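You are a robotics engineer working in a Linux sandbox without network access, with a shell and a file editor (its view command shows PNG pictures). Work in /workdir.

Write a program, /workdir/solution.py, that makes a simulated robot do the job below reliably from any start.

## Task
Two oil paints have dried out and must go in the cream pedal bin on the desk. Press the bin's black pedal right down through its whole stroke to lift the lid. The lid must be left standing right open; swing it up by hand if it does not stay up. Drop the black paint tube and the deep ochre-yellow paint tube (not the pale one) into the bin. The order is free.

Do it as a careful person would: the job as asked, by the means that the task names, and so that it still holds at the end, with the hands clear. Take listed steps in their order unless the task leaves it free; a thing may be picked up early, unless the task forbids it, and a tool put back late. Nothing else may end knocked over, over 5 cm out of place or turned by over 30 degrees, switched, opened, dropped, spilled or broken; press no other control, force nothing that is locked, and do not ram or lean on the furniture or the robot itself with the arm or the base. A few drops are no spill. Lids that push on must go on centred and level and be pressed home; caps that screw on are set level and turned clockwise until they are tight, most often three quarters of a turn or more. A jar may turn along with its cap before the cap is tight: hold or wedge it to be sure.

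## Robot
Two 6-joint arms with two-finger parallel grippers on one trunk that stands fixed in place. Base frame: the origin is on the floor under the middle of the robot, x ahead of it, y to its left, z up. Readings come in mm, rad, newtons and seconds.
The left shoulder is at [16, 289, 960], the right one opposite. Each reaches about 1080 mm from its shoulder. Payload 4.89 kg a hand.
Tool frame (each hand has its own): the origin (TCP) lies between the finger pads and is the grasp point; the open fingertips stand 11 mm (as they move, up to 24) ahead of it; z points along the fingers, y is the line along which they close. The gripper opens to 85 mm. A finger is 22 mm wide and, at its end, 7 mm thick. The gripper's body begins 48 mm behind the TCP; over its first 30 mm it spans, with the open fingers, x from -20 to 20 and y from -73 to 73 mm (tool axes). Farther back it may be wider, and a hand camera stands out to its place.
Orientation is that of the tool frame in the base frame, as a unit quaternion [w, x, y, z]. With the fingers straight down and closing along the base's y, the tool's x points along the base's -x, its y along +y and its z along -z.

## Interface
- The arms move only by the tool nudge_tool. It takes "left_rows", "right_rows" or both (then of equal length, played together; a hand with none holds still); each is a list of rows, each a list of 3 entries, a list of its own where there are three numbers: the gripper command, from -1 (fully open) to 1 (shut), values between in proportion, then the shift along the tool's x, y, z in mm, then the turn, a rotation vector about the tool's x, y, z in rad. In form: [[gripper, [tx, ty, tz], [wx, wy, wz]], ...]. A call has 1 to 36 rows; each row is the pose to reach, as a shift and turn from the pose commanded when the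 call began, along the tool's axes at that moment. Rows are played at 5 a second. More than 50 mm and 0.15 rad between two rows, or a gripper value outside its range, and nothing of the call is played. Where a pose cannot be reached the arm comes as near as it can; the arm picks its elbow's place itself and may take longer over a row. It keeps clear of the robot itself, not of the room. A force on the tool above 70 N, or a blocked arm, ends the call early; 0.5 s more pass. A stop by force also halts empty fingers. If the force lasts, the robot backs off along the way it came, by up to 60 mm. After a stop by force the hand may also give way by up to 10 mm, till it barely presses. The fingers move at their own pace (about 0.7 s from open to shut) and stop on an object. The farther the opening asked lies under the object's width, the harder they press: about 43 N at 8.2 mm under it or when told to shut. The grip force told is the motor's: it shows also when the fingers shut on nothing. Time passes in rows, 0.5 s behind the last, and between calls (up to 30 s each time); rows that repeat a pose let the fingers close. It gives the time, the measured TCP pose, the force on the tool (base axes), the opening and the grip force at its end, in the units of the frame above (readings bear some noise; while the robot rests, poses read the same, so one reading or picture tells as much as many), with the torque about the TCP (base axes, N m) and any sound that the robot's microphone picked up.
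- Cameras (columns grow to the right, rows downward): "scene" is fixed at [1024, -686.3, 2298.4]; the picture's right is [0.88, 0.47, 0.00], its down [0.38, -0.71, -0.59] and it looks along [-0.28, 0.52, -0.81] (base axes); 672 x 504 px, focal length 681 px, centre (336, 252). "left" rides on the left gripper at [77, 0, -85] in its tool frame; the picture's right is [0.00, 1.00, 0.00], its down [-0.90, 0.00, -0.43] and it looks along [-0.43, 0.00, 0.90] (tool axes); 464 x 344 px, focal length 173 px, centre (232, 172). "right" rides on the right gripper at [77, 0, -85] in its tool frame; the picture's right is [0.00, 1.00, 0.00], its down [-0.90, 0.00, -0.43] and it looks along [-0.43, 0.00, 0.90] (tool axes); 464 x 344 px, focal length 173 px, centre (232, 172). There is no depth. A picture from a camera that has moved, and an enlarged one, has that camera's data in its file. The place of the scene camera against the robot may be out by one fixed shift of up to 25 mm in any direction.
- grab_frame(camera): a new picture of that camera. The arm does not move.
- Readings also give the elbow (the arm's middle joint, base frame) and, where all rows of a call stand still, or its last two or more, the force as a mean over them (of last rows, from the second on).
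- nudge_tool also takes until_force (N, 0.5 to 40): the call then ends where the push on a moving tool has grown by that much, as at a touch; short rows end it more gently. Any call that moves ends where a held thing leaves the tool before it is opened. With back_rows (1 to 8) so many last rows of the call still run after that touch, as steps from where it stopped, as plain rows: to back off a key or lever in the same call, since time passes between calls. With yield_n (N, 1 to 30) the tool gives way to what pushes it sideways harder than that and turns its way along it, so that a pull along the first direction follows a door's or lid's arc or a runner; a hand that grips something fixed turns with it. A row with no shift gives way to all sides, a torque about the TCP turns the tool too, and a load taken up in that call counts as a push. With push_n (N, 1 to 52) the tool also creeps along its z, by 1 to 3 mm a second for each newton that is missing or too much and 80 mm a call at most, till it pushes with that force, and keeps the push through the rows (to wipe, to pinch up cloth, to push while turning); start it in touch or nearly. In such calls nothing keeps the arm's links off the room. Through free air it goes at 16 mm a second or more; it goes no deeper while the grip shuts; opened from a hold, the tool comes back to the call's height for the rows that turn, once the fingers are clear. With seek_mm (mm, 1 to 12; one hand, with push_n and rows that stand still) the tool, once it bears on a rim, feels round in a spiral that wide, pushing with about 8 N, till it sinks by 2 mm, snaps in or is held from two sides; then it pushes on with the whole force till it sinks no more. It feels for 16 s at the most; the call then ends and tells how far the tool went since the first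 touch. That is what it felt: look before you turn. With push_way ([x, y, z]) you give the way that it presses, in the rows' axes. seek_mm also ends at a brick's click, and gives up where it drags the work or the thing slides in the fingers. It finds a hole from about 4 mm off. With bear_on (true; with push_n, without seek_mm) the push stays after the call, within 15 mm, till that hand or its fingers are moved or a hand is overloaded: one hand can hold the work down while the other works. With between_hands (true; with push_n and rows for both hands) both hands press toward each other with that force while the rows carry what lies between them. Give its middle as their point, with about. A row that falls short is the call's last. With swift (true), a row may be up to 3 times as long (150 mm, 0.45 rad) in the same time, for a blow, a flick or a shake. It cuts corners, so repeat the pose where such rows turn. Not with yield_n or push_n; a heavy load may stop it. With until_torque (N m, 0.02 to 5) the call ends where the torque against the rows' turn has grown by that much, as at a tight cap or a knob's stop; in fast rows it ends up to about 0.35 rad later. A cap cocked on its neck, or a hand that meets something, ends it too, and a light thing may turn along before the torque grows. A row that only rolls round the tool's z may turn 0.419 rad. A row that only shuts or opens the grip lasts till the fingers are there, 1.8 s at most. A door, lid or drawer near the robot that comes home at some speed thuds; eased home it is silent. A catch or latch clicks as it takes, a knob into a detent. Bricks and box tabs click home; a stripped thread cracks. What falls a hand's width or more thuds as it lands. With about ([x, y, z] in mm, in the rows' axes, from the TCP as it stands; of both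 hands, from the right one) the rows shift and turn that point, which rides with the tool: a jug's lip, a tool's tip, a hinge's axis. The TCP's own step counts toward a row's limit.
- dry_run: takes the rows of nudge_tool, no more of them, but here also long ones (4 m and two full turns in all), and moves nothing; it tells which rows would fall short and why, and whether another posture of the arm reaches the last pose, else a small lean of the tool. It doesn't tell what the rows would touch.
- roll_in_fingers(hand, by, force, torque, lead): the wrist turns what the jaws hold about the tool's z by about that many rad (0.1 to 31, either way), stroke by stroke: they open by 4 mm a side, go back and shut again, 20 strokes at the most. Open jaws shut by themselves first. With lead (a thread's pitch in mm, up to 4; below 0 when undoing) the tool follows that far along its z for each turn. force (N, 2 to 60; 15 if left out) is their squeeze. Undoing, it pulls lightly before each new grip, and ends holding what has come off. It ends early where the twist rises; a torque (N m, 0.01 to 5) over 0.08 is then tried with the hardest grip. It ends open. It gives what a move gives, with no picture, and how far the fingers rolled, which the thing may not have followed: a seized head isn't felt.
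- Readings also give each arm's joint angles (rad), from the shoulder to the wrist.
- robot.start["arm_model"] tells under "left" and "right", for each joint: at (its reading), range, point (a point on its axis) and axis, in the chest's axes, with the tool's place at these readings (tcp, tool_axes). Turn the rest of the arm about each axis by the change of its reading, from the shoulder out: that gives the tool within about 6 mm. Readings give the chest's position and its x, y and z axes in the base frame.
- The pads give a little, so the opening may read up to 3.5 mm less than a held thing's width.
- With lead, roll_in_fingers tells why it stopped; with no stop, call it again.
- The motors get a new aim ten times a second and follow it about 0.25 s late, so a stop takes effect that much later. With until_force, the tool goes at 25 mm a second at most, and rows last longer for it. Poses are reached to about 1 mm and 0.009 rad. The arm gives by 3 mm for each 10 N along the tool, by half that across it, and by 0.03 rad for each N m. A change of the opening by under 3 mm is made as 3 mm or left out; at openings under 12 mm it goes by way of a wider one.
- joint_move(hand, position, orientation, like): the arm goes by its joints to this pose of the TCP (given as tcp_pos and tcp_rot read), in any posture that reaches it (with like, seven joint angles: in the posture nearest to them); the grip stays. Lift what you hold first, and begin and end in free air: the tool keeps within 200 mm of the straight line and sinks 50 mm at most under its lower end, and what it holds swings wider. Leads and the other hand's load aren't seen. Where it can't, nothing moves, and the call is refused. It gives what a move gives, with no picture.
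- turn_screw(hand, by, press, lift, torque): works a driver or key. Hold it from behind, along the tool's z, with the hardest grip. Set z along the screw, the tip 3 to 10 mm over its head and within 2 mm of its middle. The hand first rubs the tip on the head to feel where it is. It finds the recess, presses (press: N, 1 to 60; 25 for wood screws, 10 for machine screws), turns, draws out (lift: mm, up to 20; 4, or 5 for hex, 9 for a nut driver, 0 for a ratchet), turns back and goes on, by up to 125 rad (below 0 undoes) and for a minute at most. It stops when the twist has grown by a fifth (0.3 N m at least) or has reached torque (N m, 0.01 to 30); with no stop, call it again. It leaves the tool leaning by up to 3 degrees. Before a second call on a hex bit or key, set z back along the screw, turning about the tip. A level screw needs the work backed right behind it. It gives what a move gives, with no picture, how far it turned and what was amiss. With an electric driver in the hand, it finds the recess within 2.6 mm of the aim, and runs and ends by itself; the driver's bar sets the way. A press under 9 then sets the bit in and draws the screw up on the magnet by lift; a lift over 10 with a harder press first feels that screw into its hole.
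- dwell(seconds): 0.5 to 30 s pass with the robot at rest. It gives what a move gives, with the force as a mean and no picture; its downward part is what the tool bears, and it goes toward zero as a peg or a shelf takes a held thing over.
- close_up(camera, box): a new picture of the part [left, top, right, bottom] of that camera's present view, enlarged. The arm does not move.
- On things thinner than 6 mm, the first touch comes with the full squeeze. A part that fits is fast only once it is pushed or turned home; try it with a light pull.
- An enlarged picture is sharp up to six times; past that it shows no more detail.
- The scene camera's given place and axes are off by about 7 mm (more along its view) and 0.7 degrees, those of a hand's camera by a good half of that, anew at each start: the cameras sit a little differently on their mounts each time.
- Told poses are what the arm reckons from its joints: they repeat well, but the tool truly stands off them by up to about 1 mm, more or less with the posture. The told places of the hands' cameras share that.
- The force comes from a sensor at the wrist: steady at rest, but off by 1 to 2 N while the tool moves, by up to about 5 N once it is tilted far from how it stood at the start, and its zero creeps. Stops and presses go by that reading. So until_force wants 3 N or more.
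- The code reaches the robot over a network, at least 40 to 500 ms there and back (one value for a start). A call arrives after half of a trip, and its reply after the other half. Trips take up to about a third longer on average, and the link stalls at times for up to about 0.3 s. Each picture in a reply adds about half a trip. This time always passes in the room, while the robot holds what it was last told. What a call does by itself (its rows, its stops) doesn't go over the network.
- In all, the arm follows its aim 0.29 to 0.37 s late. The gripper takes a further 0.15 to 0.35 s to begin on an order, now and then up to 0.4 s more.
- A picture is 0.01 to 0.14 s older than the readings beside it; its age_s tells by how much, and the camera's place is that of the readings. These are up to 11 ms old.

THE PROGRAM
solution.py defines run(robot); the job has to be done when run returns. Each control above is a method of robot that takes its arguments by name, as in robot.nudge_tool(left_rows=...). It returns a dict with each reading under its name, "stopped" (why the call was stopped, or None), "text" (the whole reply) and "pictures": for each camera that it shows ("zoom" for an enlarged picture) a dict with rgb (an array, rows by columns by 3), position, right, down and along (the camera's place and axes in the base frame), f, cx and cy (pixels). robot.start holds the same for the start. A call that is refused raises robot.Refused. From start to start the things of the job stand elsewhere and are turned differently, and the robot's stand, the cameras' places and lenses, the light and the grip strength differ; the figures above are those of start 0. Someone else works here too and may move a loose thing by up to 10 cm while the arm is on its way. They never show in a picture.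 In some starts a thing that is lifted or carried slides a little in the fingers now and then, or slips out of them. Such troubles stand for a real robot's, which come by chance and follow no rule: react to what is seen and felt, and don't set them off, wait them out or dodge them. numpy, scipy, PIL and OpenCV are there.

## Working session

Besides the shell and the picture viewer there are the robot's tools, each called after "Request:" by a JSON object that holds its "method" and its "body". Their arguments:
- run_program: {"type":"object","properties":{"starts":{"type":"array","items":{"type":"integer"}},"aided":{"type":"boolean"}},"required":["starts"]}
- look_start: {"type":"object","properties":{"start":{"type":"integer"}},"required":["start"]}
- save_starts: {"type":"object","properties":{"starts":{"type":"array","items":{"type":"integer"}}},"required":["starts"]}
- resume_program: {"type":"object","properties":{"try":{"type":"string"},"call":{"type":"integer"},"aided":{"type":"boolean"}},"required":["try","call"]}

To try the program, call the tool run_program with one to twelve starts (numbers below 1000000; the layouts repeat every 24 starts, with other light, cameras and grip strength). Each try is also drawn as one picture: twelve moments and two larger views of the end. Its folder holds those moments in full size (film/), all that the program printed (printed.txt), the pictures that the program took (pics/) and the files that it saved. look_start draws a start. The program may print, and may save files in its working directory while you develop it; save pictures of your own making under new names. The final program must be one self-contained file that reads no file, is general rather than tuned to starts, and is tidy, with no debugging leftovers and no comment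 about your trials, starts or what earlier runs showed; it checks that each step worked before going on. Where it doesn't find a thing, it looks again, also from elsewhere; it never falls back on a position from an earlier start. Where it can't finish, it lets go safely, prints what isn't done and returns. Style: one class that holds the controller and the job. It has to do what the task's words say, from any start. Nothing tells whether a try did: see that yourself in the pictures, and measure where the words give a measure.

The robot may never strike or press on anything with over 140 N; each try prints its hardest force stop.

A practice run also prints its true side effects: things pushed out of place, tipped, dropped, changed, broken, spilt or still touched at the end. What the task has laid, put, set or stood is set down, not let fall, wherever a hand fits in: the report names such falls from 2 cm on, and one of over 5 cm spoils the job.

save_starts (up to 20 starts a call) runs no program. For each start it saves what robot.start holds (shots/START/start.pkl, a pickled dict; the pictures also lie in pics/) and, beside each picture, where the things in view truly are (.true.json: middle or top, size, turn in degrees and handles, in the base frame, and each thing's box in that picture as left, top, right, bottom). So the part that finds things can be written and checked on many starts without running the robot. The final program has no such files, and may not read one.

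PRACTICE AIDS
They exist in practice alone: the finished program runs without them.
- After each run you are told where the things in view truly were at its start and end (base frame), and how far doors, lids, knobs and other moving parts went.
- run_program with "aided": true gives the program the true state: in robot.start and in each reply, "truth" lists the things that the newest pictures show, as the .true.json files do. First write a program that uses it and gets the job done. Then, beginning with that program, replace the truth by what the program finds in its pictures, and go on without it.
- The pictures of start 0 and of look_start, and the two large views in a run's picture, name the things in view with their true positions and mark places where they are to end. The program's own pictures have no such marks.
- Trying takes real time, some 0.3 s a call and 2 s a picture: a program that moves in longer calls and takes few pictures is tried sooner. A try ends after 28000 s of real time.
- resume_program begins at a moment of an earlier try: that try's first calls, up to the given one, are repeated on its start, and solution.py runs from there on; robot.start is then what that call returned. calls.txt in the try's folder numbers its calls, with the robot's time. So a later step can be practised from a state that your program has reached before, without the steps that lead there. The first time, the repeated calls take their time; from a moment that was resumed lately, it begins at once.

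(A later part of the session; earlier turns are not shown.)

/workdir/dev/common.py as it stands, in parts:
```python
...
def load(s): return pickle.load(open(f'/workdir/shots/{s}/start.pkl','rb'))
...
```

```bash
cd /workdir/dev; cat p4_move.py p5_job.py
```

```text
    # ---------------------------------------------------------------- moving

    def nudge(self, hand, shifts, turns, **options):
        """Plays rows in the tool's axes, and tells whether they ran to their end."""
        grip = 1 - 2 * self.opening[hand] / FULL_OPENING
        rows = [[grip, shift.tolist(), turn.tolist()] for shift, turn in zip(shifts, turns)]
        self.readings = self.robot.nudge_tool(**{hand + "_rows": rows}, **options)
        return not self.readings["stopped"]

    def grip(self, hand, opening):
        if opening != self.opening[hand]:
            self.opening[hand] = opening
            self.nudge(hand, np.zeros((2, 3)), np.zeros((2, 3)))

    def shift(self, hand, way, step, **options):
        """Moves a hand on from its last aim, along way in base axes, by step a row."""
        count = min(int(np.ceil(np.linalg.norm(way) / step)), CALL_ROWS)
        shifts = np.linspace(0, 1, count + 1)[1:, None] * (way @ self.pose(hand)[1])
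        return self.nudge(hand, shifts, np.zeros_like(shifts), **options)

    def play(self, hand, postures, pace=1.0, **options):
        """Leads the tool through the poses of these postures, starting and ending gently."""
        tcps, axes, _ = forward(hand, np.vstack([self.joints(hand), postures]))
        turns = Rotation.from_matrix(axes)
        steps = np.maximum(np.linalg.norm(np.diff(tcps, axis=0), axis=1) / ROW_SHIFT,
                           (turns[:-1].inv() * turns[1:]).magnitude() / ROW_TURN)
        way = np.concatenate([[0], np.cumsum(steps + 1e-6)])
        speeds = np.concatenate([[0.5], np.ones(int(way[-1] / pace)), [0.5]])
        marks = np.minimum(way[-1] * np.cumsum(speeds) / speeds.sum(), way[-1])
        tcps = np.column_stack([np.interp(marks, way, column) for column in tcps.T])
        turns = Slerp(way, turns)(marks)
        while len(tcps):
            tcp, axes = self.pose(hand)
            vectors = (Rotation.from_matrix(axes.T) * turns).as_rotvec()
            fitting = np.cumprod(np.linalg.norm(vectors, axis=1) < CALL_TURN).sum()
            count = np.clip(fitting, 1, CALL_ROWS)
            if not self.nudge(hand, (tcps[:count] - tcp) @ axes, vectors[:count], **options):
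                return False
            tcps = tcps[count:]
            turns = turns[count:] if len(tcps) else None
        return True

    def follow(self, hand, postures, pace=1.0):
        """Plays a path through free air, and checks that the hand arrives."""
        require(self.play(hand, postures, pace), f"the {hand} arm was stopped: {self.readings['stopped']}")
        miss = np.linalg.norm(self.pose(hand)[0] - forward(hand, postures[-1])[0])
        require(miss < 15, f"the {hand} arm fell short")

    def travel(self, hand, goal, pace=1.0, toll=None):
        if abs(self.joints(hand) - goal).max() > 0.01:
            self.follow(hand, require(self.route(hand, goal, toll), f"no clear way for the {hand} arm"), pace)

    def park(self, hand):
        if abs(self.joints(hand) - self.rest[hand]).max() > 0.05:
            self.travel(hand, self.rest[hand])

    def begin(self, stroke, opening):
        """Takes the other arm to its rest, and this one to the first pose of a stroke."""
        self.park(OTHER[stroke.hand])
        self.opening[stroke.hand] = opening
        self.travel(stroke.hand, stroke.joints[0])
        return stroke.hand

    # ---------------------------------------------------------------- looking

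    def look(self, camera):
        """A new picture, with a mask of the pixels that the robot hides."""
        picture = dict(self.robot.grab_frame(camera=camera)["pictures"][camera])
        for key in ("position", "right", "down", "along"):
            picture[key] = np.array(picture[key], float)
        if camera == "scene":
            picture["position"] += self.scene_shift
        picture["hidden"] = np.zeros(picture["rgb"].shape[:2], bool)
        for hand in HANDS:
            balls = np.vstack([self.hand_balls(hand), PALM_BALLS])
            centres, radii = cover(hand, self.joints(hand), balls)
            picture["hidden"] |= ball_mask(picture, centres, radii + (0 if hand == camera else 8))
        return picture

    def view(self, target, turn, spread, rises, distances, hands=HANDS):
        """Points whichever hand does it best at target, and gives that hand, or None."""
        stroke = cheapest(self.plan_view(hand, target, turn, spread, rises, distances) for hand in hands)
        return stroke and self.begin(stroke, FULL_OPENING)

    def sight_bin(self):
        """Finds the bin roughly, from wherever the cameras are."""
        for camera in ("scene",) + HANDS:
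            picture = self.look(camera)
            place, fit = locate_bin(picture, free_height=camera == "scene")
            if fit > BIN_SEEN:
                pose, fit = locate_pedal(picture, place, ALL_TURNS, self.lid == 0)
                self.bin = Bin(place * [1, 1, 0], pose.turn if fit > PEDAL_SEEN else bearing(-place))
                picture["position"] -= place * UP
                self.note_tubes(picture)
                self.rest = {hand: require(self.plan_rest(hand), "no room to rest an arm").joints[0]
                             for hand in HANDS}
                return
        raise RuntimeError("the bin is not in sight")

    def survey_bin(self):
        """Measures the place and turn of the bin and the angle of its lid with a hand's camera."""
        if self.bin is None:
            self.sight_bin()
        for aside in (0, 0.8, -0.8):
            turn = self.bin.turn + aside
            hand = self.view(self.bin.place + 60 * heading(turn) + 1000 * UP, turn, 0.8, (0.65, 0.95), (500, 640))
            if hand:
                picture = self.look(hand)
                place, fit = locate_bin(picture, self.bin.place)
                pose, pedal_fit = locate_pedal(picture, place, ALL_TURNS, False)
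                if fit > BIN_SEEN and pedal_fit > PEDAL_SEEN:
                    self.bin = pose
                    self.lid = self.read_lid(picture, self.align_scene())
                    self.note_tubes(picture)
                    return
        self.bin = None
        raise RuntimeError("the bin's pedal is not in sight")

    def align_scene(self):
        """Corrects the scene camera's place by the bin just measured, and gives its picture."""
        picture = self.look("scene")
        place, fit = locate_bin(picture, self.bin.place, reach=60, free_height=True)
        if fit > BIN_SEEN:
            self.scene_shift += self.bin.place - place
            picture["position"] += self.bin.place - place
        return picture

    def read_lid(self, *pictures):
        """The lid's angle; 0 unless the pictures show the bin's dark inside."""
        if not any(mouth_share(picture, self.bin.place, 80) > 0.6 for picture in pictures):
            return 0.0
        angles = np.radians(np.arange(30, 97))
        return angles[sum(lid_scores(picture, self.bin, angles) for picture in pictures).argmax()]

    def spot_tubes(self, picture, colour, middle, reach, least):
        """Tubes of a colour that a picture shows on the desk, the likeliest first."""
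        picture = dict(picture, hidden=picture["hidden"] | bin_mask(picture, self.bin, self.lid))
        cell, count = (4, 24) if max(reach) > 150 else (2, 48)
        turns = np.linspace(0, 2 * np.pi, count, endpoint=False)
        return [tube for tube in locate_tubes(picture, colour, middle, reach, cell, turns) if tube.score > least]

    def note_tubes(self, picture):
        """Notes where a picture hints at tubes, to look there first."""
        for colour, hints in self.hints.items():
            hints += self.spot_tubes(picture, colour, 700 * X, (450, 900), TUBE_HINTED)

    def find_tube(self, colour):
        """Seeks a tube with the hands' cameras: where it was glimpsed, then all round the bin."""
        self.note_tubes(self.look("scene"))
        hints = self.hints[colour]
        ahead = bearing(self.bin.place)
        hints += [Tube(self.bin.place + distance * heading(ahead + side * turn), 0, 0)
                  for distance, turn in ((300, 1.4), (520, 1.55), (280, 0.6)) for side in (1, -1)]
        while hints:
            target = np.append(max(hints, key=lambda hint: hint.score).place[:2], TUBE_Z)
            hints[:] = [hint for hint in hints if level_distance(hint.place, target) > 70]
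            hand = self.view(target, bearing(-target), 1.0, (0.9, 1.45), (420, 540))
            if hand:
                tubes = self.spot_tubes(self.look(hand), colour, target, (320, 320), TUBE_HINTED)
                if tubes and tubes[0].score > TUBE_SEEN:
                    return tubes[0]
        return None

    # ---------------------------------------------------------------- opening the bin

    def choose_hands(self):
        """The hand for the pedal and the hand for the lid; the same one if no pair can reach."""
        presses = [stroke for stroke in map(self.plan_press, HANDS) if stroke]
        require(len(presses) > 0, "the pedal is out of reach")
        pairs = [(press, self.plan_swing(OTHER[press.hand], False, press.joints[[0, -1]])) for press in presses]
        if not any(swing for _, swing in pairs):
            tab = cheapest(self.plan_swing(hand, True) for hand in HANDS)
            pairs = [(cheapest(presses), require(tab, "the lid is out of reach"))]
        return min((pair for pair in pairs if pair[1]), key=lambda pair: pair[0].cost + pair[1].cost)

    def press_pedal(self, press):
        """Feels for the pedal, presses it until it meets its stop, and holds it there."""
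        hand = self.begin(press, 0.0)
        places = self.bin.place + grid(span(60, 3), span(60, 3), [0.0])
        seen, fit = locate_pedal(self.look(hand), places, self.bin.turn, False)
        require(fit > PEDAL_NEAR and level_distance(seen.place, self.bin.place) < 15, "the bin has been moved")
        self.follow(hand, press.joints[1:2])
        top, idle = forward(hand, press.joints[2])[0][2], self.force(hand)[2]
        self.shift(hand, (top - PEDAL_STROKE - self.pose(hand)[0][2]) * UP, 4, until_force=35)
        sunk = top - self.pose(hand)[0][2]
        for _ in range(20):
            self.shift(hand, -2.5 * UP, 2.5)
            before, sunk = sunk, top - self.pose(hand)[0][2]
            stalled = sunk > PEDAL_STROKE - 5 and sunk - before < 0.7
            if stalled or sunk > PEDAL_STROKE + 6 or self.force(hand)[2] - idle > 44:
                break
        require(abs(sunk - PEDAL_STROKE) < 6, "the pedal did not go down to its stop")
        self.lid = max(self.lid, LID_BY_PEDAL)
        self.pedal_pressed = True

    def release_pedal(self, press, step):
        self.shift(press.hand, (PEDAL_STROKE + 12) * UP, step)
        self.follow(press.hand, press.joints[:1])

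    def push_lid(self, swing):
        """Swings the lid up to its stop, from the first pose of the stroke, and leaves it."""
        hand = swing.hand
        self.play(hand, swing.joints[1:], 0.3, until_force=8)
        self.lid = LID_OPEN
        self.shift(hand, 60 * heading(self.bin.turn), 15)

    def open_bin(self):
        """Lifts the lid with the pedal and swings it on by hand till it stands."""
        self.survey_bin()
        if self.pedal_pressed and self.lid > LID_STANDING:
            return
        press, swing = self.choose_hands()
        self.press_pedal(press)
        if swing.hand != press.hand:
            swing = self.plan_swing(swing.hand, False, [self.joints(press.hand)])
        if swing and swing.hand != press.hand:
            self.opening[swing.hand] = 0.0
            self.travel(swing.hand, swing.joints[0])
            self.push_lid(swing)
            self.park(swing.hand)
            self.release_pedal(press, 4)
        else:
            self.release_pedal(press, 1.2)
            self.lid = 0.0
            swing = require(cheapest(self.plan_swing(hand, True) for hand in HANDS), "the lid is out of reach")
            self.begin(swing, 0.0)
            self.push_lid(swing)
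        self.survey_bin()
        require(self.lid > LID_STANDING, "the lid did not stay up")

    # ---------------------------------------------------------------- the tubes

    def holds(self, hand):
        return self.readings[hand + "_finger_force"] > 3 and self.readings[hand + "_opening"] > 8

    def squeeze(self, hand):
        """Shuts the fingers bit by bit until they hold a tube, which a hard grip would crush."""
        for opening in np.arange(TUBE_WIDTH + 1, 8, -3.1):
            self.grip(hand, opening)
            if self.readings[hand + "_finger_force"] > TUBE_SQUEEZE:
                break

    def choose_grasp(self, tube):
        """The best grasp of a tube among those from which the hand can take it to the bin."""
        options = []
        for grasp in filter(None, (self.plan_grasp(hand, tube) for hand in HANDS)):
            load = tube_balls(tube, *forward(grasp.hand, grasp.joints[-1])[:2])
            drop = self.plan_drop(grasp.hand, load, grasp.joints[0])
            if drop:
                options.append(grasp._replace(cost=grasp.cost + drop.cost / 2))
        return require(cheapest(options), "the tube is out of reach")

    def pick_up(self, colour):
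        tube = require(self.find_tube(colour), f"the {colour} tube is not in sight")
        for _ in range(4):
            hand = self.begin(self.choose_grasp(tube), TUBE_OPENING)
            tubes = self.spot_tubes(self.look(hand), colour, tube.place, (130, 130), TUBE_SEEN)
            require(len(tubes) > 0, f"the {colour} tube is not under the hand")
            before, tube = tube, tubes[0]
            if level_distance(tube.place, before.place) < 25:
                break
        grasp = require(self.plan_grasp(hand, tube), "the tube is out of reach")
        self.travel(hand, grasp.joints[1])
        self.play(hand, grasp.joints[2:], 0.15, until_force=6)
        short = self.pose(hand)[0][2] - forward(hand, grasp.joints[2])[0][2]
        require(short < 6, f"the fingers met something beside the {colour} tube")
        self.hints[colour].append(tube._replace(score=1))
        self.squeeze(hand)
        require(self.holds(hand), f"the fingers missed the {colour} tube")
        self.load[hand], self.grasp = tube_balls(tube, *self.pose(hand)), grasp
        self.follow(hand, grasp.joints[1::-1], 0.5)

    def drop_in(self):
        """Carries the held tube to the bin, keeping it over the desk, and lets it fall in."""
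        hand = self.grasp.hand
        start = self.pose(hand)[0]
        across = heading(bearing(self.bin.place - start) + np.pi / 2)
        drop = require(self.plan_drop(hand, self.load[hand]), "the bin's mouth is out of reach")
        self.travel(hand, drop.joints[0], 0.7, lambda tcps: ((tcps - start) @ across / 80) ** 2)
        require(self.holds(hand), "the tube has slipped from the fingers")
        middle = self.pose(hand)[0] + self.pose(hand)[1] @ self.load[hand][1, :3]
        require(mouth_share(self.look(hand), middle, 65) > 0.85, "the bin's mouth is not under the tube")
        self.grip(hand, TUBE_OPENING)
        self.load[hand], self.grasp = NO_BALLS, None
        floor = self.bin.place + 800 * UP
        if self.view(floor, bearing(-floor), 3, (1.42, 1.57), (470, 600), [hand]):
            picture = self.look(hand)
            pixels = project(picture, floor + 130 * heading(ALL_TURNS))
            self.robot.close_up(camera=hand, box=np.clip([*pixels.min(0), *pixels.max(0)], 0, [464, 344] * 2).astype(int).tolist())

    def discard(self, colour):
        if self.grasp is None:
            self.pick_up(colour)
        self.drop_in()

    # ---------------------------------------------------------------- the whole job

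    def recover(self):
        """Lifts a hand that is low over the desk, and opens one that has lost its tube."""
        if self.grasp and not self.holds(self.grasp.hand):
            self.load[self.grasp.hand], self.grasp = NO_BALLS, None
        for hand in HANDS:
            tcp, axes = self.pose(hand)
            if tcp[2] < DESK_Z + 80:
                if not len(self.load[hand]) and self.holds(hand):
                    self.grip(hand, TUBE_OPENING)
                self.shift(hand, 60 * UP - 20 * axes[:, 2], 8)

    def attempt(self, step, *arguments):
        for _ in range(6):
            try:
                step(*arguments)
                return True
            except (RuntimeError, self.robot.Refused) as trouble:
                print(f"Trying again: {trouble}.")
                self.recover()
        return False

    def run(self):
        if self.attempt(self.open_bin):
            for colour in COLOURS:
                self.attempt(self.discard, colour)
        for hand in HANDS:
            self.attempt(self.park, hand)
        self.look("scene")


def run(robot):
    PaintDisposal(robot).run()
```

```bash
cd /workdir/dev; cat dbg.py build.sh lg.sh mock.py tb.py lk.py; ls /workdir /workdir/runs
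```

```text
# ======== development logging ========
import pickle, time, traceback
_LOG = open("log.txt", "w")
def _log(*a):
    print(*a, file=_LOG, flush=True)
def _r(v, n=0):
    return np.round(np.asarray(v, float), n).tolist()
class _Spy:
    def __init__(s, robot):
        s.r = robot; s.start = robot.start; s.Refused = robot.Refused; s.truth = robot.start.get("truth"); s.n = 0
    def __getattr__(s, name):
        def call(**kw):
            s.n += 1
            out = getattr(s.r, name)(**kw)
            if out.get("truth"): s.truth = out["truth"]
            if name == "nudge_tool":
                h = "left" if "left_rows" in kw else "right"
                snd = [l for l in out["text"].splitlines() if "sound" in l.lower() or "heard" in l.lower()]
                _log(f"  #{s.n} t{out['time_s']} {h[0]} rows{len(kw[h+'_rows'])} p{_r(out[h+'_tcp_pos'],1)} F{out[h+'_wrist_force']} o{out[h+'_opening']}/{out[h+'_finger_force']}", out["stopped"] or "", *snd)
            return out
        return call
    def things(s):
        t = s.truth or []
        return t.get("things", t) if isinstance(t, dict) else t
def _wrap(name, show):
    f = globals()[name]
    def g(*a, **k):
        t = time.process_time(); out = f(*a, **k)
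        _log(f"    {name} {show(out, *a)} cpu{time.process_time()-t:.1f}")
        return out
    globals()[name] = g
_wrap("locate_bin", lambda o, *a: f"{_r(o[0])} fit {o[1]:.2f}")
_wrap("locate_pedal", lambda o, *a: f"{_r(o[0].place)} {np.degrees(o[0].turn):.1f} fit {o[1]:.2f}")
_wrap("lid_scores", lambda o, *a: f"{o.argmax()+30} {o.max():.2f} low {o[:55].max():.2f}")
_wrap("mouth_share", lambda o, *a: f"{o:.2f}")
_wrap("locate_tubes", lambda o, *a: a[1] + " " + " ".join(f"{_r(t.place[:2])} {np.degrees(wrap(t.turn)):.0f} {t.score:.2f};" for t in o[:2]))
def _method(name):
    f = getattr(PaintDisposal, name)
    def g(self, *a, **k):
        _log(name, *[x for x in a if isinstance(x, str)], *[x.hand for x in a if isinstance(x, Stroke)])
        try: return f(self, *a, **k)
        except RuntimeError as e:
            _log("!!", name, e); raise
    setattr(PaintDisposal, name, g)
for _n in ("survey_bin", "press_pedal", "push_lid", "release_pedal", "find_tube", "pick_up", "drop_in", "recover"):
    _method(_n)
_look = PaintDisposal.look
def _spy_look(self, camera, *a, **k):
    p = _look(self, camera, *a, **k); th = self.robot.things()
    _log(f"  #{self.robot.n} look {camera} |", *[f"{t['name'][-4:]}{_r(t['centre'])}{t.get('yaw','')} {t.get('now','')}" for t in th if 'bin' in t['name'] or 'tube' in t['name']])
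    pickle.dump(dict(p, rgb=cv2.imencode(".png", p["rgb"])[1], hidden=np.packbits(p["hidden"]), camera=camera, truth=th, lid=self.lid,
                     bin=self.bin and tuple(self.bin), readings={k: v for k, v in self.readings.items() if k.startswith(("left_", "right_"))}),
                open(f"look{self.robot.n:03d}.pkl", "wb"))
    return p
PaintDisposal.look = _spy_look
def run(robot):
    try:
        PaintDisposal(_Spy(robot)).run()
    except Exception:
        _log(traceback.format_exc()); raise
#!/bin/bash
cd /workdir/dev
cat p1_geometry.py p2_vision.py p3_plan.py p4_move.py p5_job.py > sol.py
if [ "$1" = debug ]; then cat sol.py dbg.py > ../solution.py; elif [ "$1" = final ]; then cp sol.py ../solution.py; fi
python3 -m pyflakes sol.py 2>/dev/null || python3 -m py_compile sol.py
#!/bin/bash
sed 's/edal\[[^]]*\]//; s/ bin\[[^]]*\][-0-9.]*//; s/ lid\[[^]]*\]//; s/cpu.*//; s/\.0\b//g; s/ \(book\|anel\|ncil\|aser\|rush\|ener\|tray\|asel\|awer\|lasp\| box\|ttle\| cup\| pot\| jar\)\[[^]]*\][-0-9.]* [-0-9.]*//g; s/stopped in row \([0-9]*\) ([a-z]* hand): /STOP\1 /; s/; the commanded pose is now the measured one//; s/the force on the tool changed by as much as was asked/touch/' "$1/log.txt" | cut -c1-170
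import sys,time,numpy as np
from common import load,truth
import sol
from sol import *
def gt(s):
    T=truth(s);c=np.array(T['rag bin']['centre'])*[1,1,0];d=np.array(T['rag bin pedal']['centre'])-c
    tb=sorted([Tube(np.array([*t['centre'][:2],789.]),np.radians(t['yaw']),1) for t in T['tubes']],key=lambda t:-t.place[1])
    return Bin(c,np.arctan2(d[1],d[0])),dict(zip(COLOURS,tb))
class Mock:
    class Refused(Exception):pass
    def __init__(s,n,seed=0,jit=0):
        s.rng=np.random.default_rng(seed);s.d=load(n);s.bin,s.tubes=gt(n);s.lid=0.;s.t=0;s.calls=0;s.pics=0
        if jit:
            s.bin=Bin(s.bin.place+s.rng.uniform(-30,30,3)*[1,1,0],s.bin.turn+s.rng.uniform(-.2,.2))
            for c,t in s.tubes.items():
                while 1:
                    p=t.place+s.rng.uniform(-jit,jit,3)*[1,1,0]
                    if level_distance(p,s.bin.place)>200:break
                s.tubes[c]=Tube(p,s.rng.uniform(-3.2,3.2),1)
        s.q={h:np.delete(s.d[h+'_joint angles'],2) for h in HANDS};s.aim={h:forward(h,s.q[h])[:2] for h in HANDS}
        s.op=dict.fromkeys(HANDS,85.);s.F={h:np.zeros(3) for h in HANDS};s.held={};s.inbin=[];s.start=s.read(None);s.far=0;s.gap=1e9;s.pressed=False;s.notes=[]
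    def read(s,stop):
        r={'stopped':stop,'time_s':s.t}
        for h in HANDS:
            p,R,_=forward(h,s.q[h]);x,y,z,w=Rotation.from_matrix(R).as_quat()
            r.update({h+'_tcp_pos':list(p),h+'_tcp_rot':[w,x,y,z],h+'_joint angles':list(np.insert(s.q[h],2,0)),h+'_opening':s.op[h],h+'_finger_force':12.*(h in s.held),h+'_wrist_force':list(s.F[h])})
        return r
    def grab_frame(s,camera):
        s.pics+=1;s.t+=.3;p=dict(s.d['pictures'][camera])
        if camera!='scene':
            t,R,_=forward(camera,s.q[camera]);p.update(position=t+R@[77,0,-85],right=R@[0,1,0],down=R@[-.9,0,-.43],along=R@[-.43,0,.9])
        p['cam']=camera
        return {'pictures':{camera:p}}
    def close_up(s,camera,box):return {'pictures':{'zoom':s.grab_frame(camera)['pictures'][camera]}}
    def nudge_tool(s,left_rows=None,right_rows=None,until_force=None,**kw):
        h='left' if left_rows else 'right';rows=left_rows or right_rows;s.calls+=1
        assert 1<=len(rows)<=36
        S=np.array([[0,0,0]]+[r[1] for r in rows],float);W=np.array([[0,0,0]]+[r[2] for r in rows],float)
        if np.linalg.norm(np.diff(S,axis=0),axis=1).max()>50 or np.linalg.norm(np.diff(W,axis=0),axis=1).max()>.15: s.notes.append('refused');raise s.Refused('too long')
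        p0,R0=s.aim[h];stop=None;want=(1-rows[-1][0])/2*85
        if want>40 and h in s.held:
            c=s.held.pop(h);assert level_distance(p0,s.bin.place)<110;s.inbin.append(c)
        if want<30 and s.op[h]>40:
            for c,t in list(s.tubes.items()):
                if np.linalg.norm(t.place-p0)<50:s.held[h]=c;del s.tubes[c]
        s.op[h]=28. if h in s.held else want
        for sh,w in zip(S[1:],W[1:]):
            p,R=p0+R0@sh,R0@rotation(w);s.aim[h]=p,R;s.t+=.2
            tip=into_bin(s.bin,p+leading_tip(R,-UP));s.F[h]=np.zeros(3)
            if abs(tip[0]-151)<24 and abs(tip[1])<47 and tip[2]<824:
                d=824-tip[2];F=min(d*3,8)+max(d-29,0)*3.3;s.F[h]=F*UP;p=p+F*.3*UP
                if d>26:s.pressed=True
                if until_force and F>until_force:stop='force';p=p0+R0@sh+(d-.3)*UP;s.aim[h]=p,R;s.F[h]*=0
            lo,hi=sol.JOINT_LOW,sol.JOINT_HIGH;sol.JOINT_LOW,sol.JOINT_HIGH=lo-.13,hi+.13
            q=inverse(h,p,R);sol.JOINT_LOW,sol.JOINT_HIGH=lo,hi
            if np.isnan(q).any():s.notes.append('short');continue
            if abs(q-s.q[h]).max()>.6:s.notes.append('jump')
            s.q[h]=q
            c,r=cover(h,q,bare_hand(s.op[h]));s.gap=min(s.gap,(bin_distance(s.bin,0,c)[0]-r).min());s.far=max(s.far,(c[:,0]+r).max())
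            if until_force and p[2]>1200 and into_bin(s.bin,p)[0]<-60:s.lid=LID_OPEN
            if stop:break
        s.t+=.8
        return s.read(stop)
def vis(p,P):
    u=project(p,P);H,W=p['rgb'].shape[:2]
    return 5<u[0]<W-5 and 5<u[1]<H-5 and not p['hidden'][int(u[1]),int(u[0])]
def patch(m):
    N=lambda p:m.rng.normal(size=3)*[1,1,0]*(12 if p['cam']=='scene' else 2.5)
    sol.locate_bin=lambda p,near=None,reach=0,edges=0,free_height=False:(m.bin.place+N(p)*(near is None or p['cam']!='scene'),.7)
    sol.locate_pedal=lambda p,pl,tn,shut:(Bin(pl if pl.ndim==1 else m.bin.place,m.bin.turn+m.rng.normal()*.015),.6 if vis(p,from_bin(m.bin,PEDAL_TOP+15*X)) and not behind_bin(p,m.bin.place,from_bin(m.bin,PEDAL_TOP+10*X)) else .1)
    sol.lid_scores=lambda p,b,a:1-abs(a-m.lid)
    def lt(p,c,mid,reach,cell,turns):
        t=m.tubes.get(c)
        return [Tube(t.place+N(p),t.turn+m.rng.normal()*.05,.7)] if t and (abs(t.place-mid)[:2]<reach).all() and vis(p,t.place) else []
    sol.locate_tubes=lt
    sol.mouth_share=lambda p,c,r:1.*(m.lid>1)
    sol.count_in_bin=lambda p,b,c:.7*(c in m.inbin)
if __name__=='__main__':
    jit=float(sys.argv[3]) if len(sys.argv)>3 else 0
    for n in range(int(sys.argv[1]),int(sys.argv[2])):
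        m=Mock(n%24,n,jit);patch(m);t=time.time();sol.run(m)
        print(n,'OK ' if m.pressed and m.lid>1.6 and len(m.inbin)==2 else 'FAIL',m.inbin,'sim %.0f calls %d pics %d gap %.0f far %.0f cpu %.1f'%(m.t,m.calls,m.pics,m.gap,m.far,time.time()-t),set(m.notes) or '',flush=True)
from lk import *
from common import loadpic
ims=[]
for f in sorted(glob.glob('../runs/012_start*/pics/*zoom.png')):
    p=loadpic(f[:-4]);n=int(f[-12:-9]);q=lk(sorted(glob.glob(f[:-17]+'look*'))[-2]);p['hidden']=np.zeros(p['rgb'].shape[:2],bool)
    pts=grid(span(120,2),span(120,2),[815.]);c=read(p,log_colours(p),from_bin(q['bin'],pts))
    ok=(np.hypot(pts[:,0],pts[:,1])<104)&~((pts[:,0]>40)&(abs(pts[:,1])<24))
    r,g,b=(c-np.nanmedian(c[ok],0)).T
    och=(r-b>.55)&(r>0)&ok;wh=(g>.45)&(r-b<.3)&ok
    print(f[-25:-9],och.sum()*4,wh.sum()*4,end='; ')
    im=np.nan_to_num(np.exp(c)-10).clip(0,255);im2=im.copy();im2[och]=(255,0,0);im2[wh]=(0,255,0);im2[~ok]*=.5
    ims+=[im2.reshape(121,121,3).astype(np.uint8)]
sheet(ims,8,w=230,h=230)
import pickle,glob,cv2,numpy as np
from sol import *
from sheet import sheet
def lk(f):
    p=pickle.load(open(f,'rb'));p['rgb']=cv2.imdecode(p['rgb'],1);H,W=p['rgb'].shape[:2]
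    p['hidden']=np.unpackbits(p['hidden'])[:H*W].reshape(H,W)>0;p['bin']=p['bin'] and Bin(*p['bin']);return p
def draw(p,pts=None,k=1):
    im=p['rgb'].copy();c,_=cv2.findContours(p['hidden'].astype(np.uint8),cv2.RETR_LIST,cv2.CHAIN_APPROX_NONE);cv2.drawContours(im,c,-1,(0,255,255),1)
    im=cv2.resize(im,None,fx=k,fy=k,interpolation=cv2.INTER_CUBIC)
    if pts is not None:
        for u in project(p,np.asarray(pts).reshape(-1,3)): cv2.circle(im,tuple(((u+.5)*k).astype(int).tolist()),1,(255,0,0),-1)
    return im
def model(b,lid=None):
    ring=heading(np.linspace(0,2*np.pi,60));P=[124*ring+z*UP for z in (804,1115)]+[plate_outline(140,174,47,(824,),0)[0]]
    if lid is not None:P+=[on_lid(lid,125+125*ring[:,0],125*ring[:,1])]
    return from_bin(b,np.vstack(P))
def tbin(p):
    T={t['name']:t for t in p['truth']};c=np.array(T['rag bin']['centre'])*[1,1,0];return Bin(c,np.radians(T['rag bin']['yaw']-90))
if __name__=='__main__':
    import sys
    ims=[]
    for f in sys.argv[2:]:
        ims.append(draw(lk(f)));cv2.putText(ims[-1],f[-20:],(4,14),0,.45,(255,0,255),1)
    sheet(ims,int(sys.argv[1]))
/workdir:
dev
pics
runs
shots
solution.py
start0

/workdir/runs:
003_start0
004_start0
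005_start0
006_start0
009_start0
009_start9
010_start0
010_start9
011_start0
012_start0
012_start1
012_start2
012_start3
012_start4
012_start5
012_start6
012_start7
013_start1
014_start6
```

```bash
cd /workdir; dev/lg.sh runs/012_start1 | head -150; cat runs/012_start1/printed.txt
```

```text
survey_bin
  #1 look scene |  -0  -0 tube[906, 434, 792]-176    tube[897, -190, 792]83 
    locate_bin [772, 131, 0] fit 0.38 
    locate_pedal [772, 131, 0] -142.5 fit 0.62 
    locate_tubes black [896, 452] -180 0.74; [1132, 88] -90 0.32; 
    locate_tubes ochre [888, -172] 90 0.58; [1124, 728] -165 0.09; 
  #2 t4.8 l rows9 p[375.5, 479.8, 1293.9] F[1.2, 0.1, -0.1] o85.1/0.1 
  #3 t7 r rows7 p[577.5, -91.7, 1340.7] F[0.1, -0.9, -2.4] o85.1/0.2 
  #4 look right |  -0  -0 tube[906, 434, 792]-176    tube[897, -190, 792]83 
    locate_bin [787, 115, 0] fit 0.38 
    locate_pedal [787, 115, 0] -141.5 fit 0.64 
  #5 look scene |  -0  -0 tube[906, 434, 792]-176    tube[897, -190, 792]83 
    locate_bin [772, 131, 0] fit 0.38 
    mouth_share 0.00 
    mouth_share 0.00 
    locate_tubes black [980, -336] 165 0.41; [940, -508] 165 0.33; 
    locate_tubes ochre [904, -192] 90 0.57; [968, -504] -165 0.06; 
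press_pedal right
  #6 t13.7 r rows15 p[628.5, 3.8, 922.2] F[0.3, -2.1, -2.6] o0/35.1 
  #7 look right |  -0  -0 tube[906, 434, 792]-176    tube[897, -190, 792]83 
    locate_pedal [778, 118, 0] -141.5 fit 0.39 
  #8 t15.4 r rows3 p[656.8, 20.2, 870.4] F[0.3, -2.2, -2] o0/35.1 
  #9 t18.9 r rows13 p[656.9, 20.3, 825.3] F[0.8, -1.8, 7] o0/35.7  heard: click
  #10 t20 r rows1 p[657.1, 20.5, 821.5] F[-0.5, -1.6, 4.4] o0/35.3 
  #11 t21 r rows1 p[657.3, 20.7, 820.5] F[1.6, -0.1, 7.4] o0/34.9 
  #12 t22.1 r rows1 p[657.3, 20.7, 820.4] F[1, -0.5, 10.1] o0/35.2 
  #13 t27.1 l rows19 p[579.2, 343.9, 1282] F[-2.8, 1.3, -1.2] o0/35.6 
  #14 t30.8 l rows14 p[755.2, 116.5, 1290] F[-5.3, 0.7, -3.6] o0/35.5 
push_lid left
  #15 t37.4 l rows13 p[860.4, 193.3, 1321.4] F[-5.9, 0.8, -2.4] o0/35.3 STOP13 touch; the commanded pose now lies on the row's line, as far along as the tool got
  #16 t39.3 l rows5 p[813.6, 155.9, 1321.4] F[-4.3, 1.2, -2.3] o0/35 
  #17 t44.2 l rows19 p[565.2, 372, 1304.1] F[-1, 0, -0.8] o0/35.5 
  #18 t47.5 l rows12 p[376.6, 478.1, 1293.9] F[1.3, 1, -0.6] o0/35.6 
release_pedal right
  #19 t50.5 r rows11 p[657.6, 20.4, 862.3] F[0.4, -1.6, -2.9] o0/35.3 
  #20 t52 r rows3 p[629.4, 2.8, 921.7] F[0.5, -2.2, -2.6] o0/35.4 
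survey_bin
  #21 t55.5 r rows11 p[502.1, -51.2, 1306.8] F[0.4, -1.8, -2.5] o84.8/0.1 
  #22 look right |  -0  94 tube[906, 434, 792]-176    tube[897, -190, 792]83 
    locate_bin [784, 122, 0] fit 0.60 
    locate_pedal [784, 122, 0] -142 fit 0.62 
  #23 look scene |  -0  94 tube[906, 434, 792]-176    tube[897, -190, 792]83 
    locate_bin [787, 114, 4] fit 0.53 
    mouth_share 1.00 
    lid_scores 89 1.35 low 1.32 
    lid_scores 94 1.26 low 0.63 
    locate_tubes black [360, -80] 90 0.32; [588, 372] 75 0.26; 
    locate_tubes ochre [900, -176] 90 0.40; [1148, -48] -45 0.07; 
pick_up black
find_tube black
  #24 look scene |  -0  94 tube[906, 434, 792]-176    tube[897, -190, 792]83 
    locate_tubes black [1144, 80] -90 0.33; [1080, 520] 90 0.30; 
    locate_tubes ochre [900, -180] 90 0.58; [1136, 716] -165 0.08; 
  #25 t64.7 r rows19 p[431.2, -450.1, 1293.2] F[0.5, -0.8, 0] o84.8/0.1 
  #26 t66.2 r rows3 p[394.4, -474.8, 1297.7] F[0.3, -0.8, -0.6] o84.8/0.1 
  #27 t69.4 l rows12 p[780.3, 486.7, 1099.1] F[-1.4, 0, -0.7] o85.1/0 
  #28 look left |  -0  94 tube[906, 434, 792]-176    tube[897, -190, 792]83 
    locate_tubes black [904, 432] -180 0.81; [588, 236] -45 0.39; 
  #29 t74.5 l rows18 p[917.3, 431, 920.3] F[-0.8, 0.4, -0.7] o66.4/0.1 
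  #30 look left |  -0  94 tube[906, 434, 792]-176    tube[897, -190, 792]83 
    locate_tubes black [904, 432] -172 0.89; [1014, 310] 97 0.15; 
  #31 t76.9 l rows3 p[921.2, 433.5, 844.9] F[-0.4, 0.7, 1] o66.4/0.1 
  #32 t79.5 l rows7 p[921.9, 434.4, 804.7] F[-0.2, 0.9, 0.4] o66.4/0 
  #33 t81.5 l rows2 p[921.9, 434.3, 804.9] F[-0.2, 0.3, 0.9] o29.1/0 
  #34 t84.1 l rows2 p[922.4, 434.7, 805.1] F[-0.9, 0.4, 0.5] o26.3/0.1 STOP2 the held thing left the tool
  #35 t85.3 l rows2 p[922.3, 434.6, 805.2] F[-0.9, 0.5, 0.5] o22.4/0 
  #36 t87.2 l rows2 p[922.3, 434.6, 805.2] F[-1, 0.1, 0.8] o22.1/10.6 
  #37 t88.9 l rows7 p[920.2, 432, 885.3] F[-0.1, -0.1, -0.8] o19.9/0 STOP5 the held thing left the tool
!! pick_up the left arm was stopped: STOP5 the held thing left the tool
recover
pick_up black
find_tube black
  #38 look scene |  -0  94 tube[906, 410, 786]-173    tube[897, -190, 792]83 
    locate_tubes black [1144, 80] -90 0.34; [1080, 520] 90 0.30; 
    locate_tubes ochre [900, -180] 90 0.57; [944, 716] -45 0.19; 
  #39 t94.1 l rows12 p[870.4, 488.9, 1128.9] F[0.4, -0.1, -0.5] o85.1/0 
  #40 look left |  -0  94 tube[906, 410, 786]-173    tube[897, -190, 792]83 
    locate_tubes black [904, 412] -180 0.60; [584, 320] 120 0.29; 
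  #41 t98.4 l rows14 p[920.1, 411.3, 919] F[0.5, 0.4, 0] o66.4/0 
  #42 look left |  -0  94 tube[906, 410, 786]-173    tube[897, -190, 792]83 
    locate_tubes black [902, 408] -172 0.75; [956, 514] 97 0.08; 
  #43 t100.7 l rows3 p[920.1, 410.4, 844.9] F[0.9, -0.3, 0.9] o66.4/0 
  #44 t103.3 l rows7 p[920.1, 410.7, 803.6] F[0.3, -0.1, 0.6] o66.4/0.1 
  #45 t105.2 l rows2 p[920.1, 410.7, 804] F[0, 0.1, 0.3] o29.1/0.1 
  #46 t106.5 l rows2 p[920.3, 410.6, 804.2] F[0.2, 0.6, 0.5] o26.3/0.4 
  #47 t108.4 l rows2 p[920.3, 410.6, 804.4] F[0.2, 0.1, 0.9] o22.4/0.1 
  #48 t110.4 l rows2 p[920.3, 410.6, 804.5] F[0.5, 0.2, 0.8] o19.6/0.1 
  #49 t112.3 l rows2 p[920.3, 410.6, 804.5] F[0.3, 0, 0.6] o16.5/0.1 
  #50 t114.2 l rows2 p[920.3, 410.7, 804.5] F[0.1, 0.7, 2.8] o13.7/0.7 
  #51 t116.2 l rows2 p[920.4, 411, 804.6] F[-0.2, 0.8, 2.8] o10.9/0.2 
!! pick_up the fingers missed the black tube
recover
  #52 t119.1 l rows10 p[920.5, 411.6, 884.1] F[0.5, 0.5, -0.6] o10.4/0.1 
pick_up black
find_tube black
  #53 look scene |  -0  94 tube[862, 347, 786]-139    tube[897, -190, 792]83 
    locate_tubes black [1144, 80] -90 0.34; [1080, 520] 90 0.28; 
    locate_tubes ochre [900, -180] 90 0.57; [836, 832] -30 0.13; 
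  #54 t124.4 l rows12 p[761.7, 415.2, 1094.1] F[-1.9, 0.4, -0.7] o85.1/0.1 
  #55 look left |  -0  94 tube[862, 347, 786]-139    tube[897, -190, 792]83 
    locate_tubes black [866, 344] -135 0.61; [1222, 164] 105 0.29; 
  #56 t128.1 l rows10 p[875.9, 359.7, 919.3] F[0.6, 0.5, -0.1] o66.4/0.1 
  #57 look left |  -0  94 tube[862, 347, 786]-139    tube[897, -190, 792]83 
    locate_tubes black [860, 342] -142 0.73; [996, 224] 165 0.10; 
  #58 t130.5 l rows3 p[876.2, 354.8, 845.2] F[1.2, 0.1, 0.3] o66.4/0.1 
  #59 t133.2 l rows8 p[875.2, 355, 804.4] F[1.2, -0.5, 0] o66.4/0.1 
  #60 t135 l rows2 p[875.2, 355.1, 804.9] F[0.6, 0.4, 1.2] o29.1/0.7 
  #61 t136.3 l rows2 p[875.1, 354.9, 805.2] F[0.3, 0.2, 0.1] o26.3/0.2 
  #62 t137.6 l rows2 p[875.1, 355, 805.2] F[0.5, 0.7, 2.5] o22.7/0.8 
  #63 t139.9 l rows2 p[875.5, 354.6, 805.2] F[0, 1.2, 3.1] o22.4/12.8 
  #64 t142.2 l rows7 p[875.7, 359.1, 919.2] F[0.9, 0.3, -0.4] o22.4/12.3 
drop_in
  #65 t150.6 l rows36 p[767.6, 144.4, 1207.6] F[0.4, -0.3, -0.4] o22.1/12.6 
  #66 look left |  -0  94 tube[777, 129, 1191]-58    tube[897, -190, 792]83 
    mouth_share 1.00 
  #67 t152.9 l rows2 p[767.7, 144.3, 1208.4] F[0.6, -0.5, 0] o66.9/0.1  heard: thud
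  #68 t154.8 l rows5 p[708.3, 175.3, 1250] F[0.4, -0.8, -0.7] o85.1/0.1 
  #69 look left |  -0  94 tube[802, 64, 816]122    tube[897, -190, 792]83 
pick_up ochre
find_tube ochre
  #71 look scene |  -0  94 tube[802, 64, 816]122    tube[897, -190, 792]83 
    locate_tubes black [1144, 80] -90 0.34; [1080, 520] 90 0.29; 
    locate_tubes ochre [900, -180] 90 0.57; [1136, 720] -165 0.08; 
  #72 t161.7 l rows14 p[714.4, -154.7, 1101] F[-2, 0.1, -0.8] o85.1/0 
  #73 look left |  -0  94 tube[802, 64, 816]122    tube[897, -190, 792]83 
    locate_tubes ochre [896, -188] 90 0.72; [1160, -268] 75 0.11; 
  #74 t167 l rows18 p[375.9, 479.3, 1295.3] F[1.1, -0.2, 0.1] o85.1/0.1 
  #75 t171.8 r rows19 p[894.8, -207.2, 919.7] F[0.3, -1.2, -0.2] o66.1/0 
  #76 look right |  -0  94 tube[802, 64, 816]122    tube[897, -190, 792]83 
    locate_tubes ochre [896, -182] 90 0.65; [896, -102] -90 0.00; 
  #77 t174.2 r rows3 p[895.1, -198, 844.1] F[0, -0.5, 0.6] o66.1/0.1 
  #78 t176.7 r rows7 p[895.4, -199.2, 804.8] F[-0.2, -1, 0] o66.1/0.1 
  #79 t178.6 r rows2 p[895.4, -199.2, 804.6] F[0, -1.3, -0.9] o29.7/2.3 
  #80 t181.2 r rows2 p[895.5, -199.1, 805] F[0.1, -1, -0.1] o25.5/0 STOP2 the held thing left the tool
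  #81 t183.1 r rows2 p[895.5, -199.2, 805] F[-0.1, -1.3, -0.2] o23.2/0.9 
  #82 t185.5 r rows2 p[895.5, -199.2, 805.1] F[0.2, -1.2, -0.2] o22.7/16.6 
  #83 t187.7 r rows7 p[893.9, -195.8, 919.4] F[0.5, -1.1, -1.1] o22.7/16 
drop_in
  #84 t193 r rows20 p[769.6, 104.2, 1214.7] F[0.5, -1.2, -1.2] o22.7/16.4 
  #85 look right |  -0  94 tube[802, 64, 816]122    tube[780, 116, 1210]45 
    mouth_share 1.00 
  #86 t195.1 r rows2 p[770, 104.5, 1214.2] F[0.2, -1.1, -0.9] o66.1/0  heard: thud
  #87 t199.6 r rows18 p[737.2, 54.7, 1224.4] F[-0.1, -1.1, -0.8] o85.1/0 
  #88 t201.8 r rows7 p[722.9, 35.2, 1228.4] F[0.4, -0.9, -0.7] o85.1/0 
  #89 look right |  -0  94 tube[802, 64, 816]122    tube[781, 176, 813]50 
  #91 t206.6 r rows17 p[393.8, -474.4, 1296.5] F[0.6, -1.1, -0.3] o85.1/0 
  #92 look scene |  -0  94 tube[802, 64, 816]122    tube[781, 176, 813]50 
Trying again: the left arm was stopped: stopped in row 5 (left hand): the held thing left the tool; the commanded pose is now the measured one.
Trying again: the fingers missed the black tube.
```

```bash
cd /workdir; for i in 0 2 3 4 5 6 7; do echo "== $i"; cat runs/012_start$i/printed.txt; tail -2 runs/012_start$i/calls.txt | cut -c1-200; done; cat dev/common.py dev/sheet.py; nproc; free -g
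```

```text
== 0
Trying again: the bin has been moved.
Trying again: the right arm was stopped: stopped in row 5 (right hand): the held thing left the tool; the commanded pose is now the measured one.
76 175.2 s nudge_tool
77 175.4 s grab_frame
== 2
Trying again: the right arm was stopped: stopped in row 7 (right hand): the held thing left the tool; the commanded pose is now the measured one.
Trying again: the bin's mouth is not under the tube.
Trying again: the bin's mouth is not under the tube.
Trying again: the bin's mouth is not under the tube.
Trying again: the bin's mouth is not under the tube.
Trying again: the bin's mouth is not under the tube.
71 142.6 s nudge_tool
72 142.7 s grab_frame
== 3
58 134.7 s nudge_tool
59 134.9 s grab_frame
== 4
65 151.5 s nudge_tool
66 151.5 s grab_frame
== 5
58 126.6 s nudge_tool
59 126.7 s grab_frame
== 6
Trying again: the right arm fell short.
71 167.2 s nudge_tool
72 167.4 s grab_frame
== 7
61 151.6 s nudge_tool
62 151.9 s grab_frame
import numpy as np, cv2, pickle, json
def load(s): return pickle.load(open(f'/workdir/shots/{s}/start.pkl','rb'))
def truth(s):
    th=json.load(open(f'/workdir/shots/{s}/pics/000_scene.true.json'))['things']
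    T={t['name']:t for t in th if 'tube' not in t['name']}
    T['tubes']=[t for t in th if 'tube' in t['name']]
    return T
def proj(p,P):
    d=np.asarray(P,float)-p['position']; z=d@p['along']
    return np.stack([p['cx']+p['f']*(d@p['right'])/z,p['cy']+p['f']*(d@p['down'])/z],-1)
def ray(p,u,v):
    return np.asarray(p['along'])+(u-p['cx'])/p['f']*np.asarray(p['right'])+(v-p['cy'])/p['f']*np.asarray(p['down'])
def onz(p,u,v,z):
    r=ray(p,u,v); return p['position']+r*(z-p['position'][2])/r[2]
def loadpic(path):
    p=json.load(open(path+'.json')); p={k:(np.array(v) if isinstance(v,list) else v) for k,v in p.items()}
    p['rgb']=cv2.imread(path+'.png')[...,::-1].copy(); return p
def rect(p,z,x0,x1,y0,y1,res):
    X,Y=np.meshgrid(np.arange(x0,x1,res),np.arange(y0,y1,res))
    uv=proj(p,np.stack([X,Y,np.full(X.shape,z)],-1)).astype(np.float32)-.5
    return cv2.remap(p['rgb'],uv[...,0],uv[...,1],cv2.INTER_LINEAR)
import sys
from PIL import Image
def sheet(fs,cols=4,out='/workdir/dev/v.png',w=464,h=344):
    im=Image.new('RGB',(w*cols,h*((len(fs)+cols-1)//cols)))
    for i,f in enumerate(fs):
        a=Image.open(f) if isinstance(f,str) else Image.fromarray(f)
        im.paste(a.convert('RGB').resize((w,h),Image.LANCZOS),((i%cols)*w,(i//cols)*h))
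    im.save(out)
if __name__=='__main__': sheet(sys.argv[2:],int(sys.argv[1]))
2
               total        used        free      shared  buff/cache   available
Mem:               3           0           3           0           0           3
Swap:              0           0           0
```

View /workdir/start0/pics/000_scene.png

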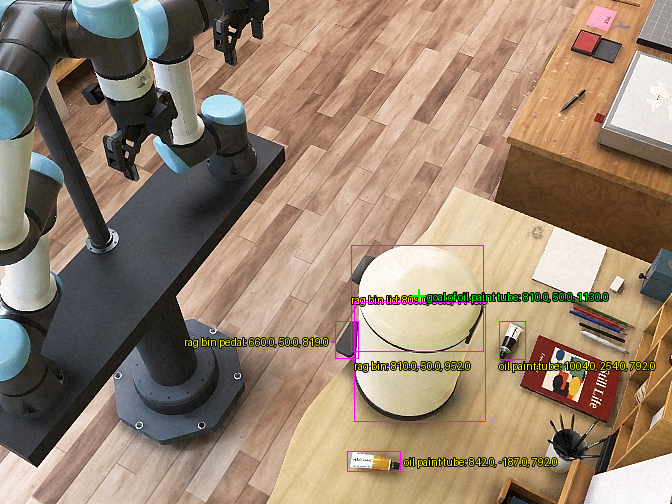

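```bash
cd /workdir/dev; python3 lk.py 3 ../runs/012_start1/look004.pkl ../runs/012_start1/look028.pkl ../runs/012_start1/look030.pkl ../runs/012_start1/look066.pkl ../runs/012_start1/look073.pkl ../runs/012_start1/look089.pkl; python3 - <<'E'
import json
for t in json.load(open('/workdir/shots/1/pics/000_scene.true.json'))['things']: print({k:v for k,v in t.items() if k!='box'})
E
```

```text
{'name': 'rag bin pedal', 'centre': [662.0, 24.0, 819.0], 'handles': [[660.0, 22.0, 824.0]], 'moves': 'turns', 'axis': [0.6, -0.8, 0.0], 'pivot': [858.0, 171.0, 816.0], 'now': -0.0, 'shut_open': [0.0, 6.0]}
{'name': 'rag bin lid', 'centre': [781.0, 113.0, 1143.0], 'handles': [[673.0, 31.0, 1131.0]], 'moves': 'turns', 'axis': [-0.6, 0.8, 0.0], 'pivot': [882.0, 189.0, 1129.0], 'now': -0.0, 'shut_open': [0.0, 94.0]}
{'name': 'oil paint tube', 'centre': [906.0, 434.0, 792.0], 'size': [115.0, 38.0, 25.0], 'yaw': -176.0, 'tilt': 0, 'foot_top_z': [780.0, 805.0]}
{'name': 'rag bin', 'centre': [782.0, 114.0, 952.0], 'size': [250.0, 250.0, 345.0], 'yaw': -53.0, 'tilt': 0, 'foot_top_z': [780.0, 1125.0]}
{'name': 'oil paint tube', 'centre': [897.0, -190.0, 792.0], 'size': [115.0, 38.0, 25.0], 'yaw': 83.0, 'tilt': 0, 'foot_top_z': [780.0, 805.0]}
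```

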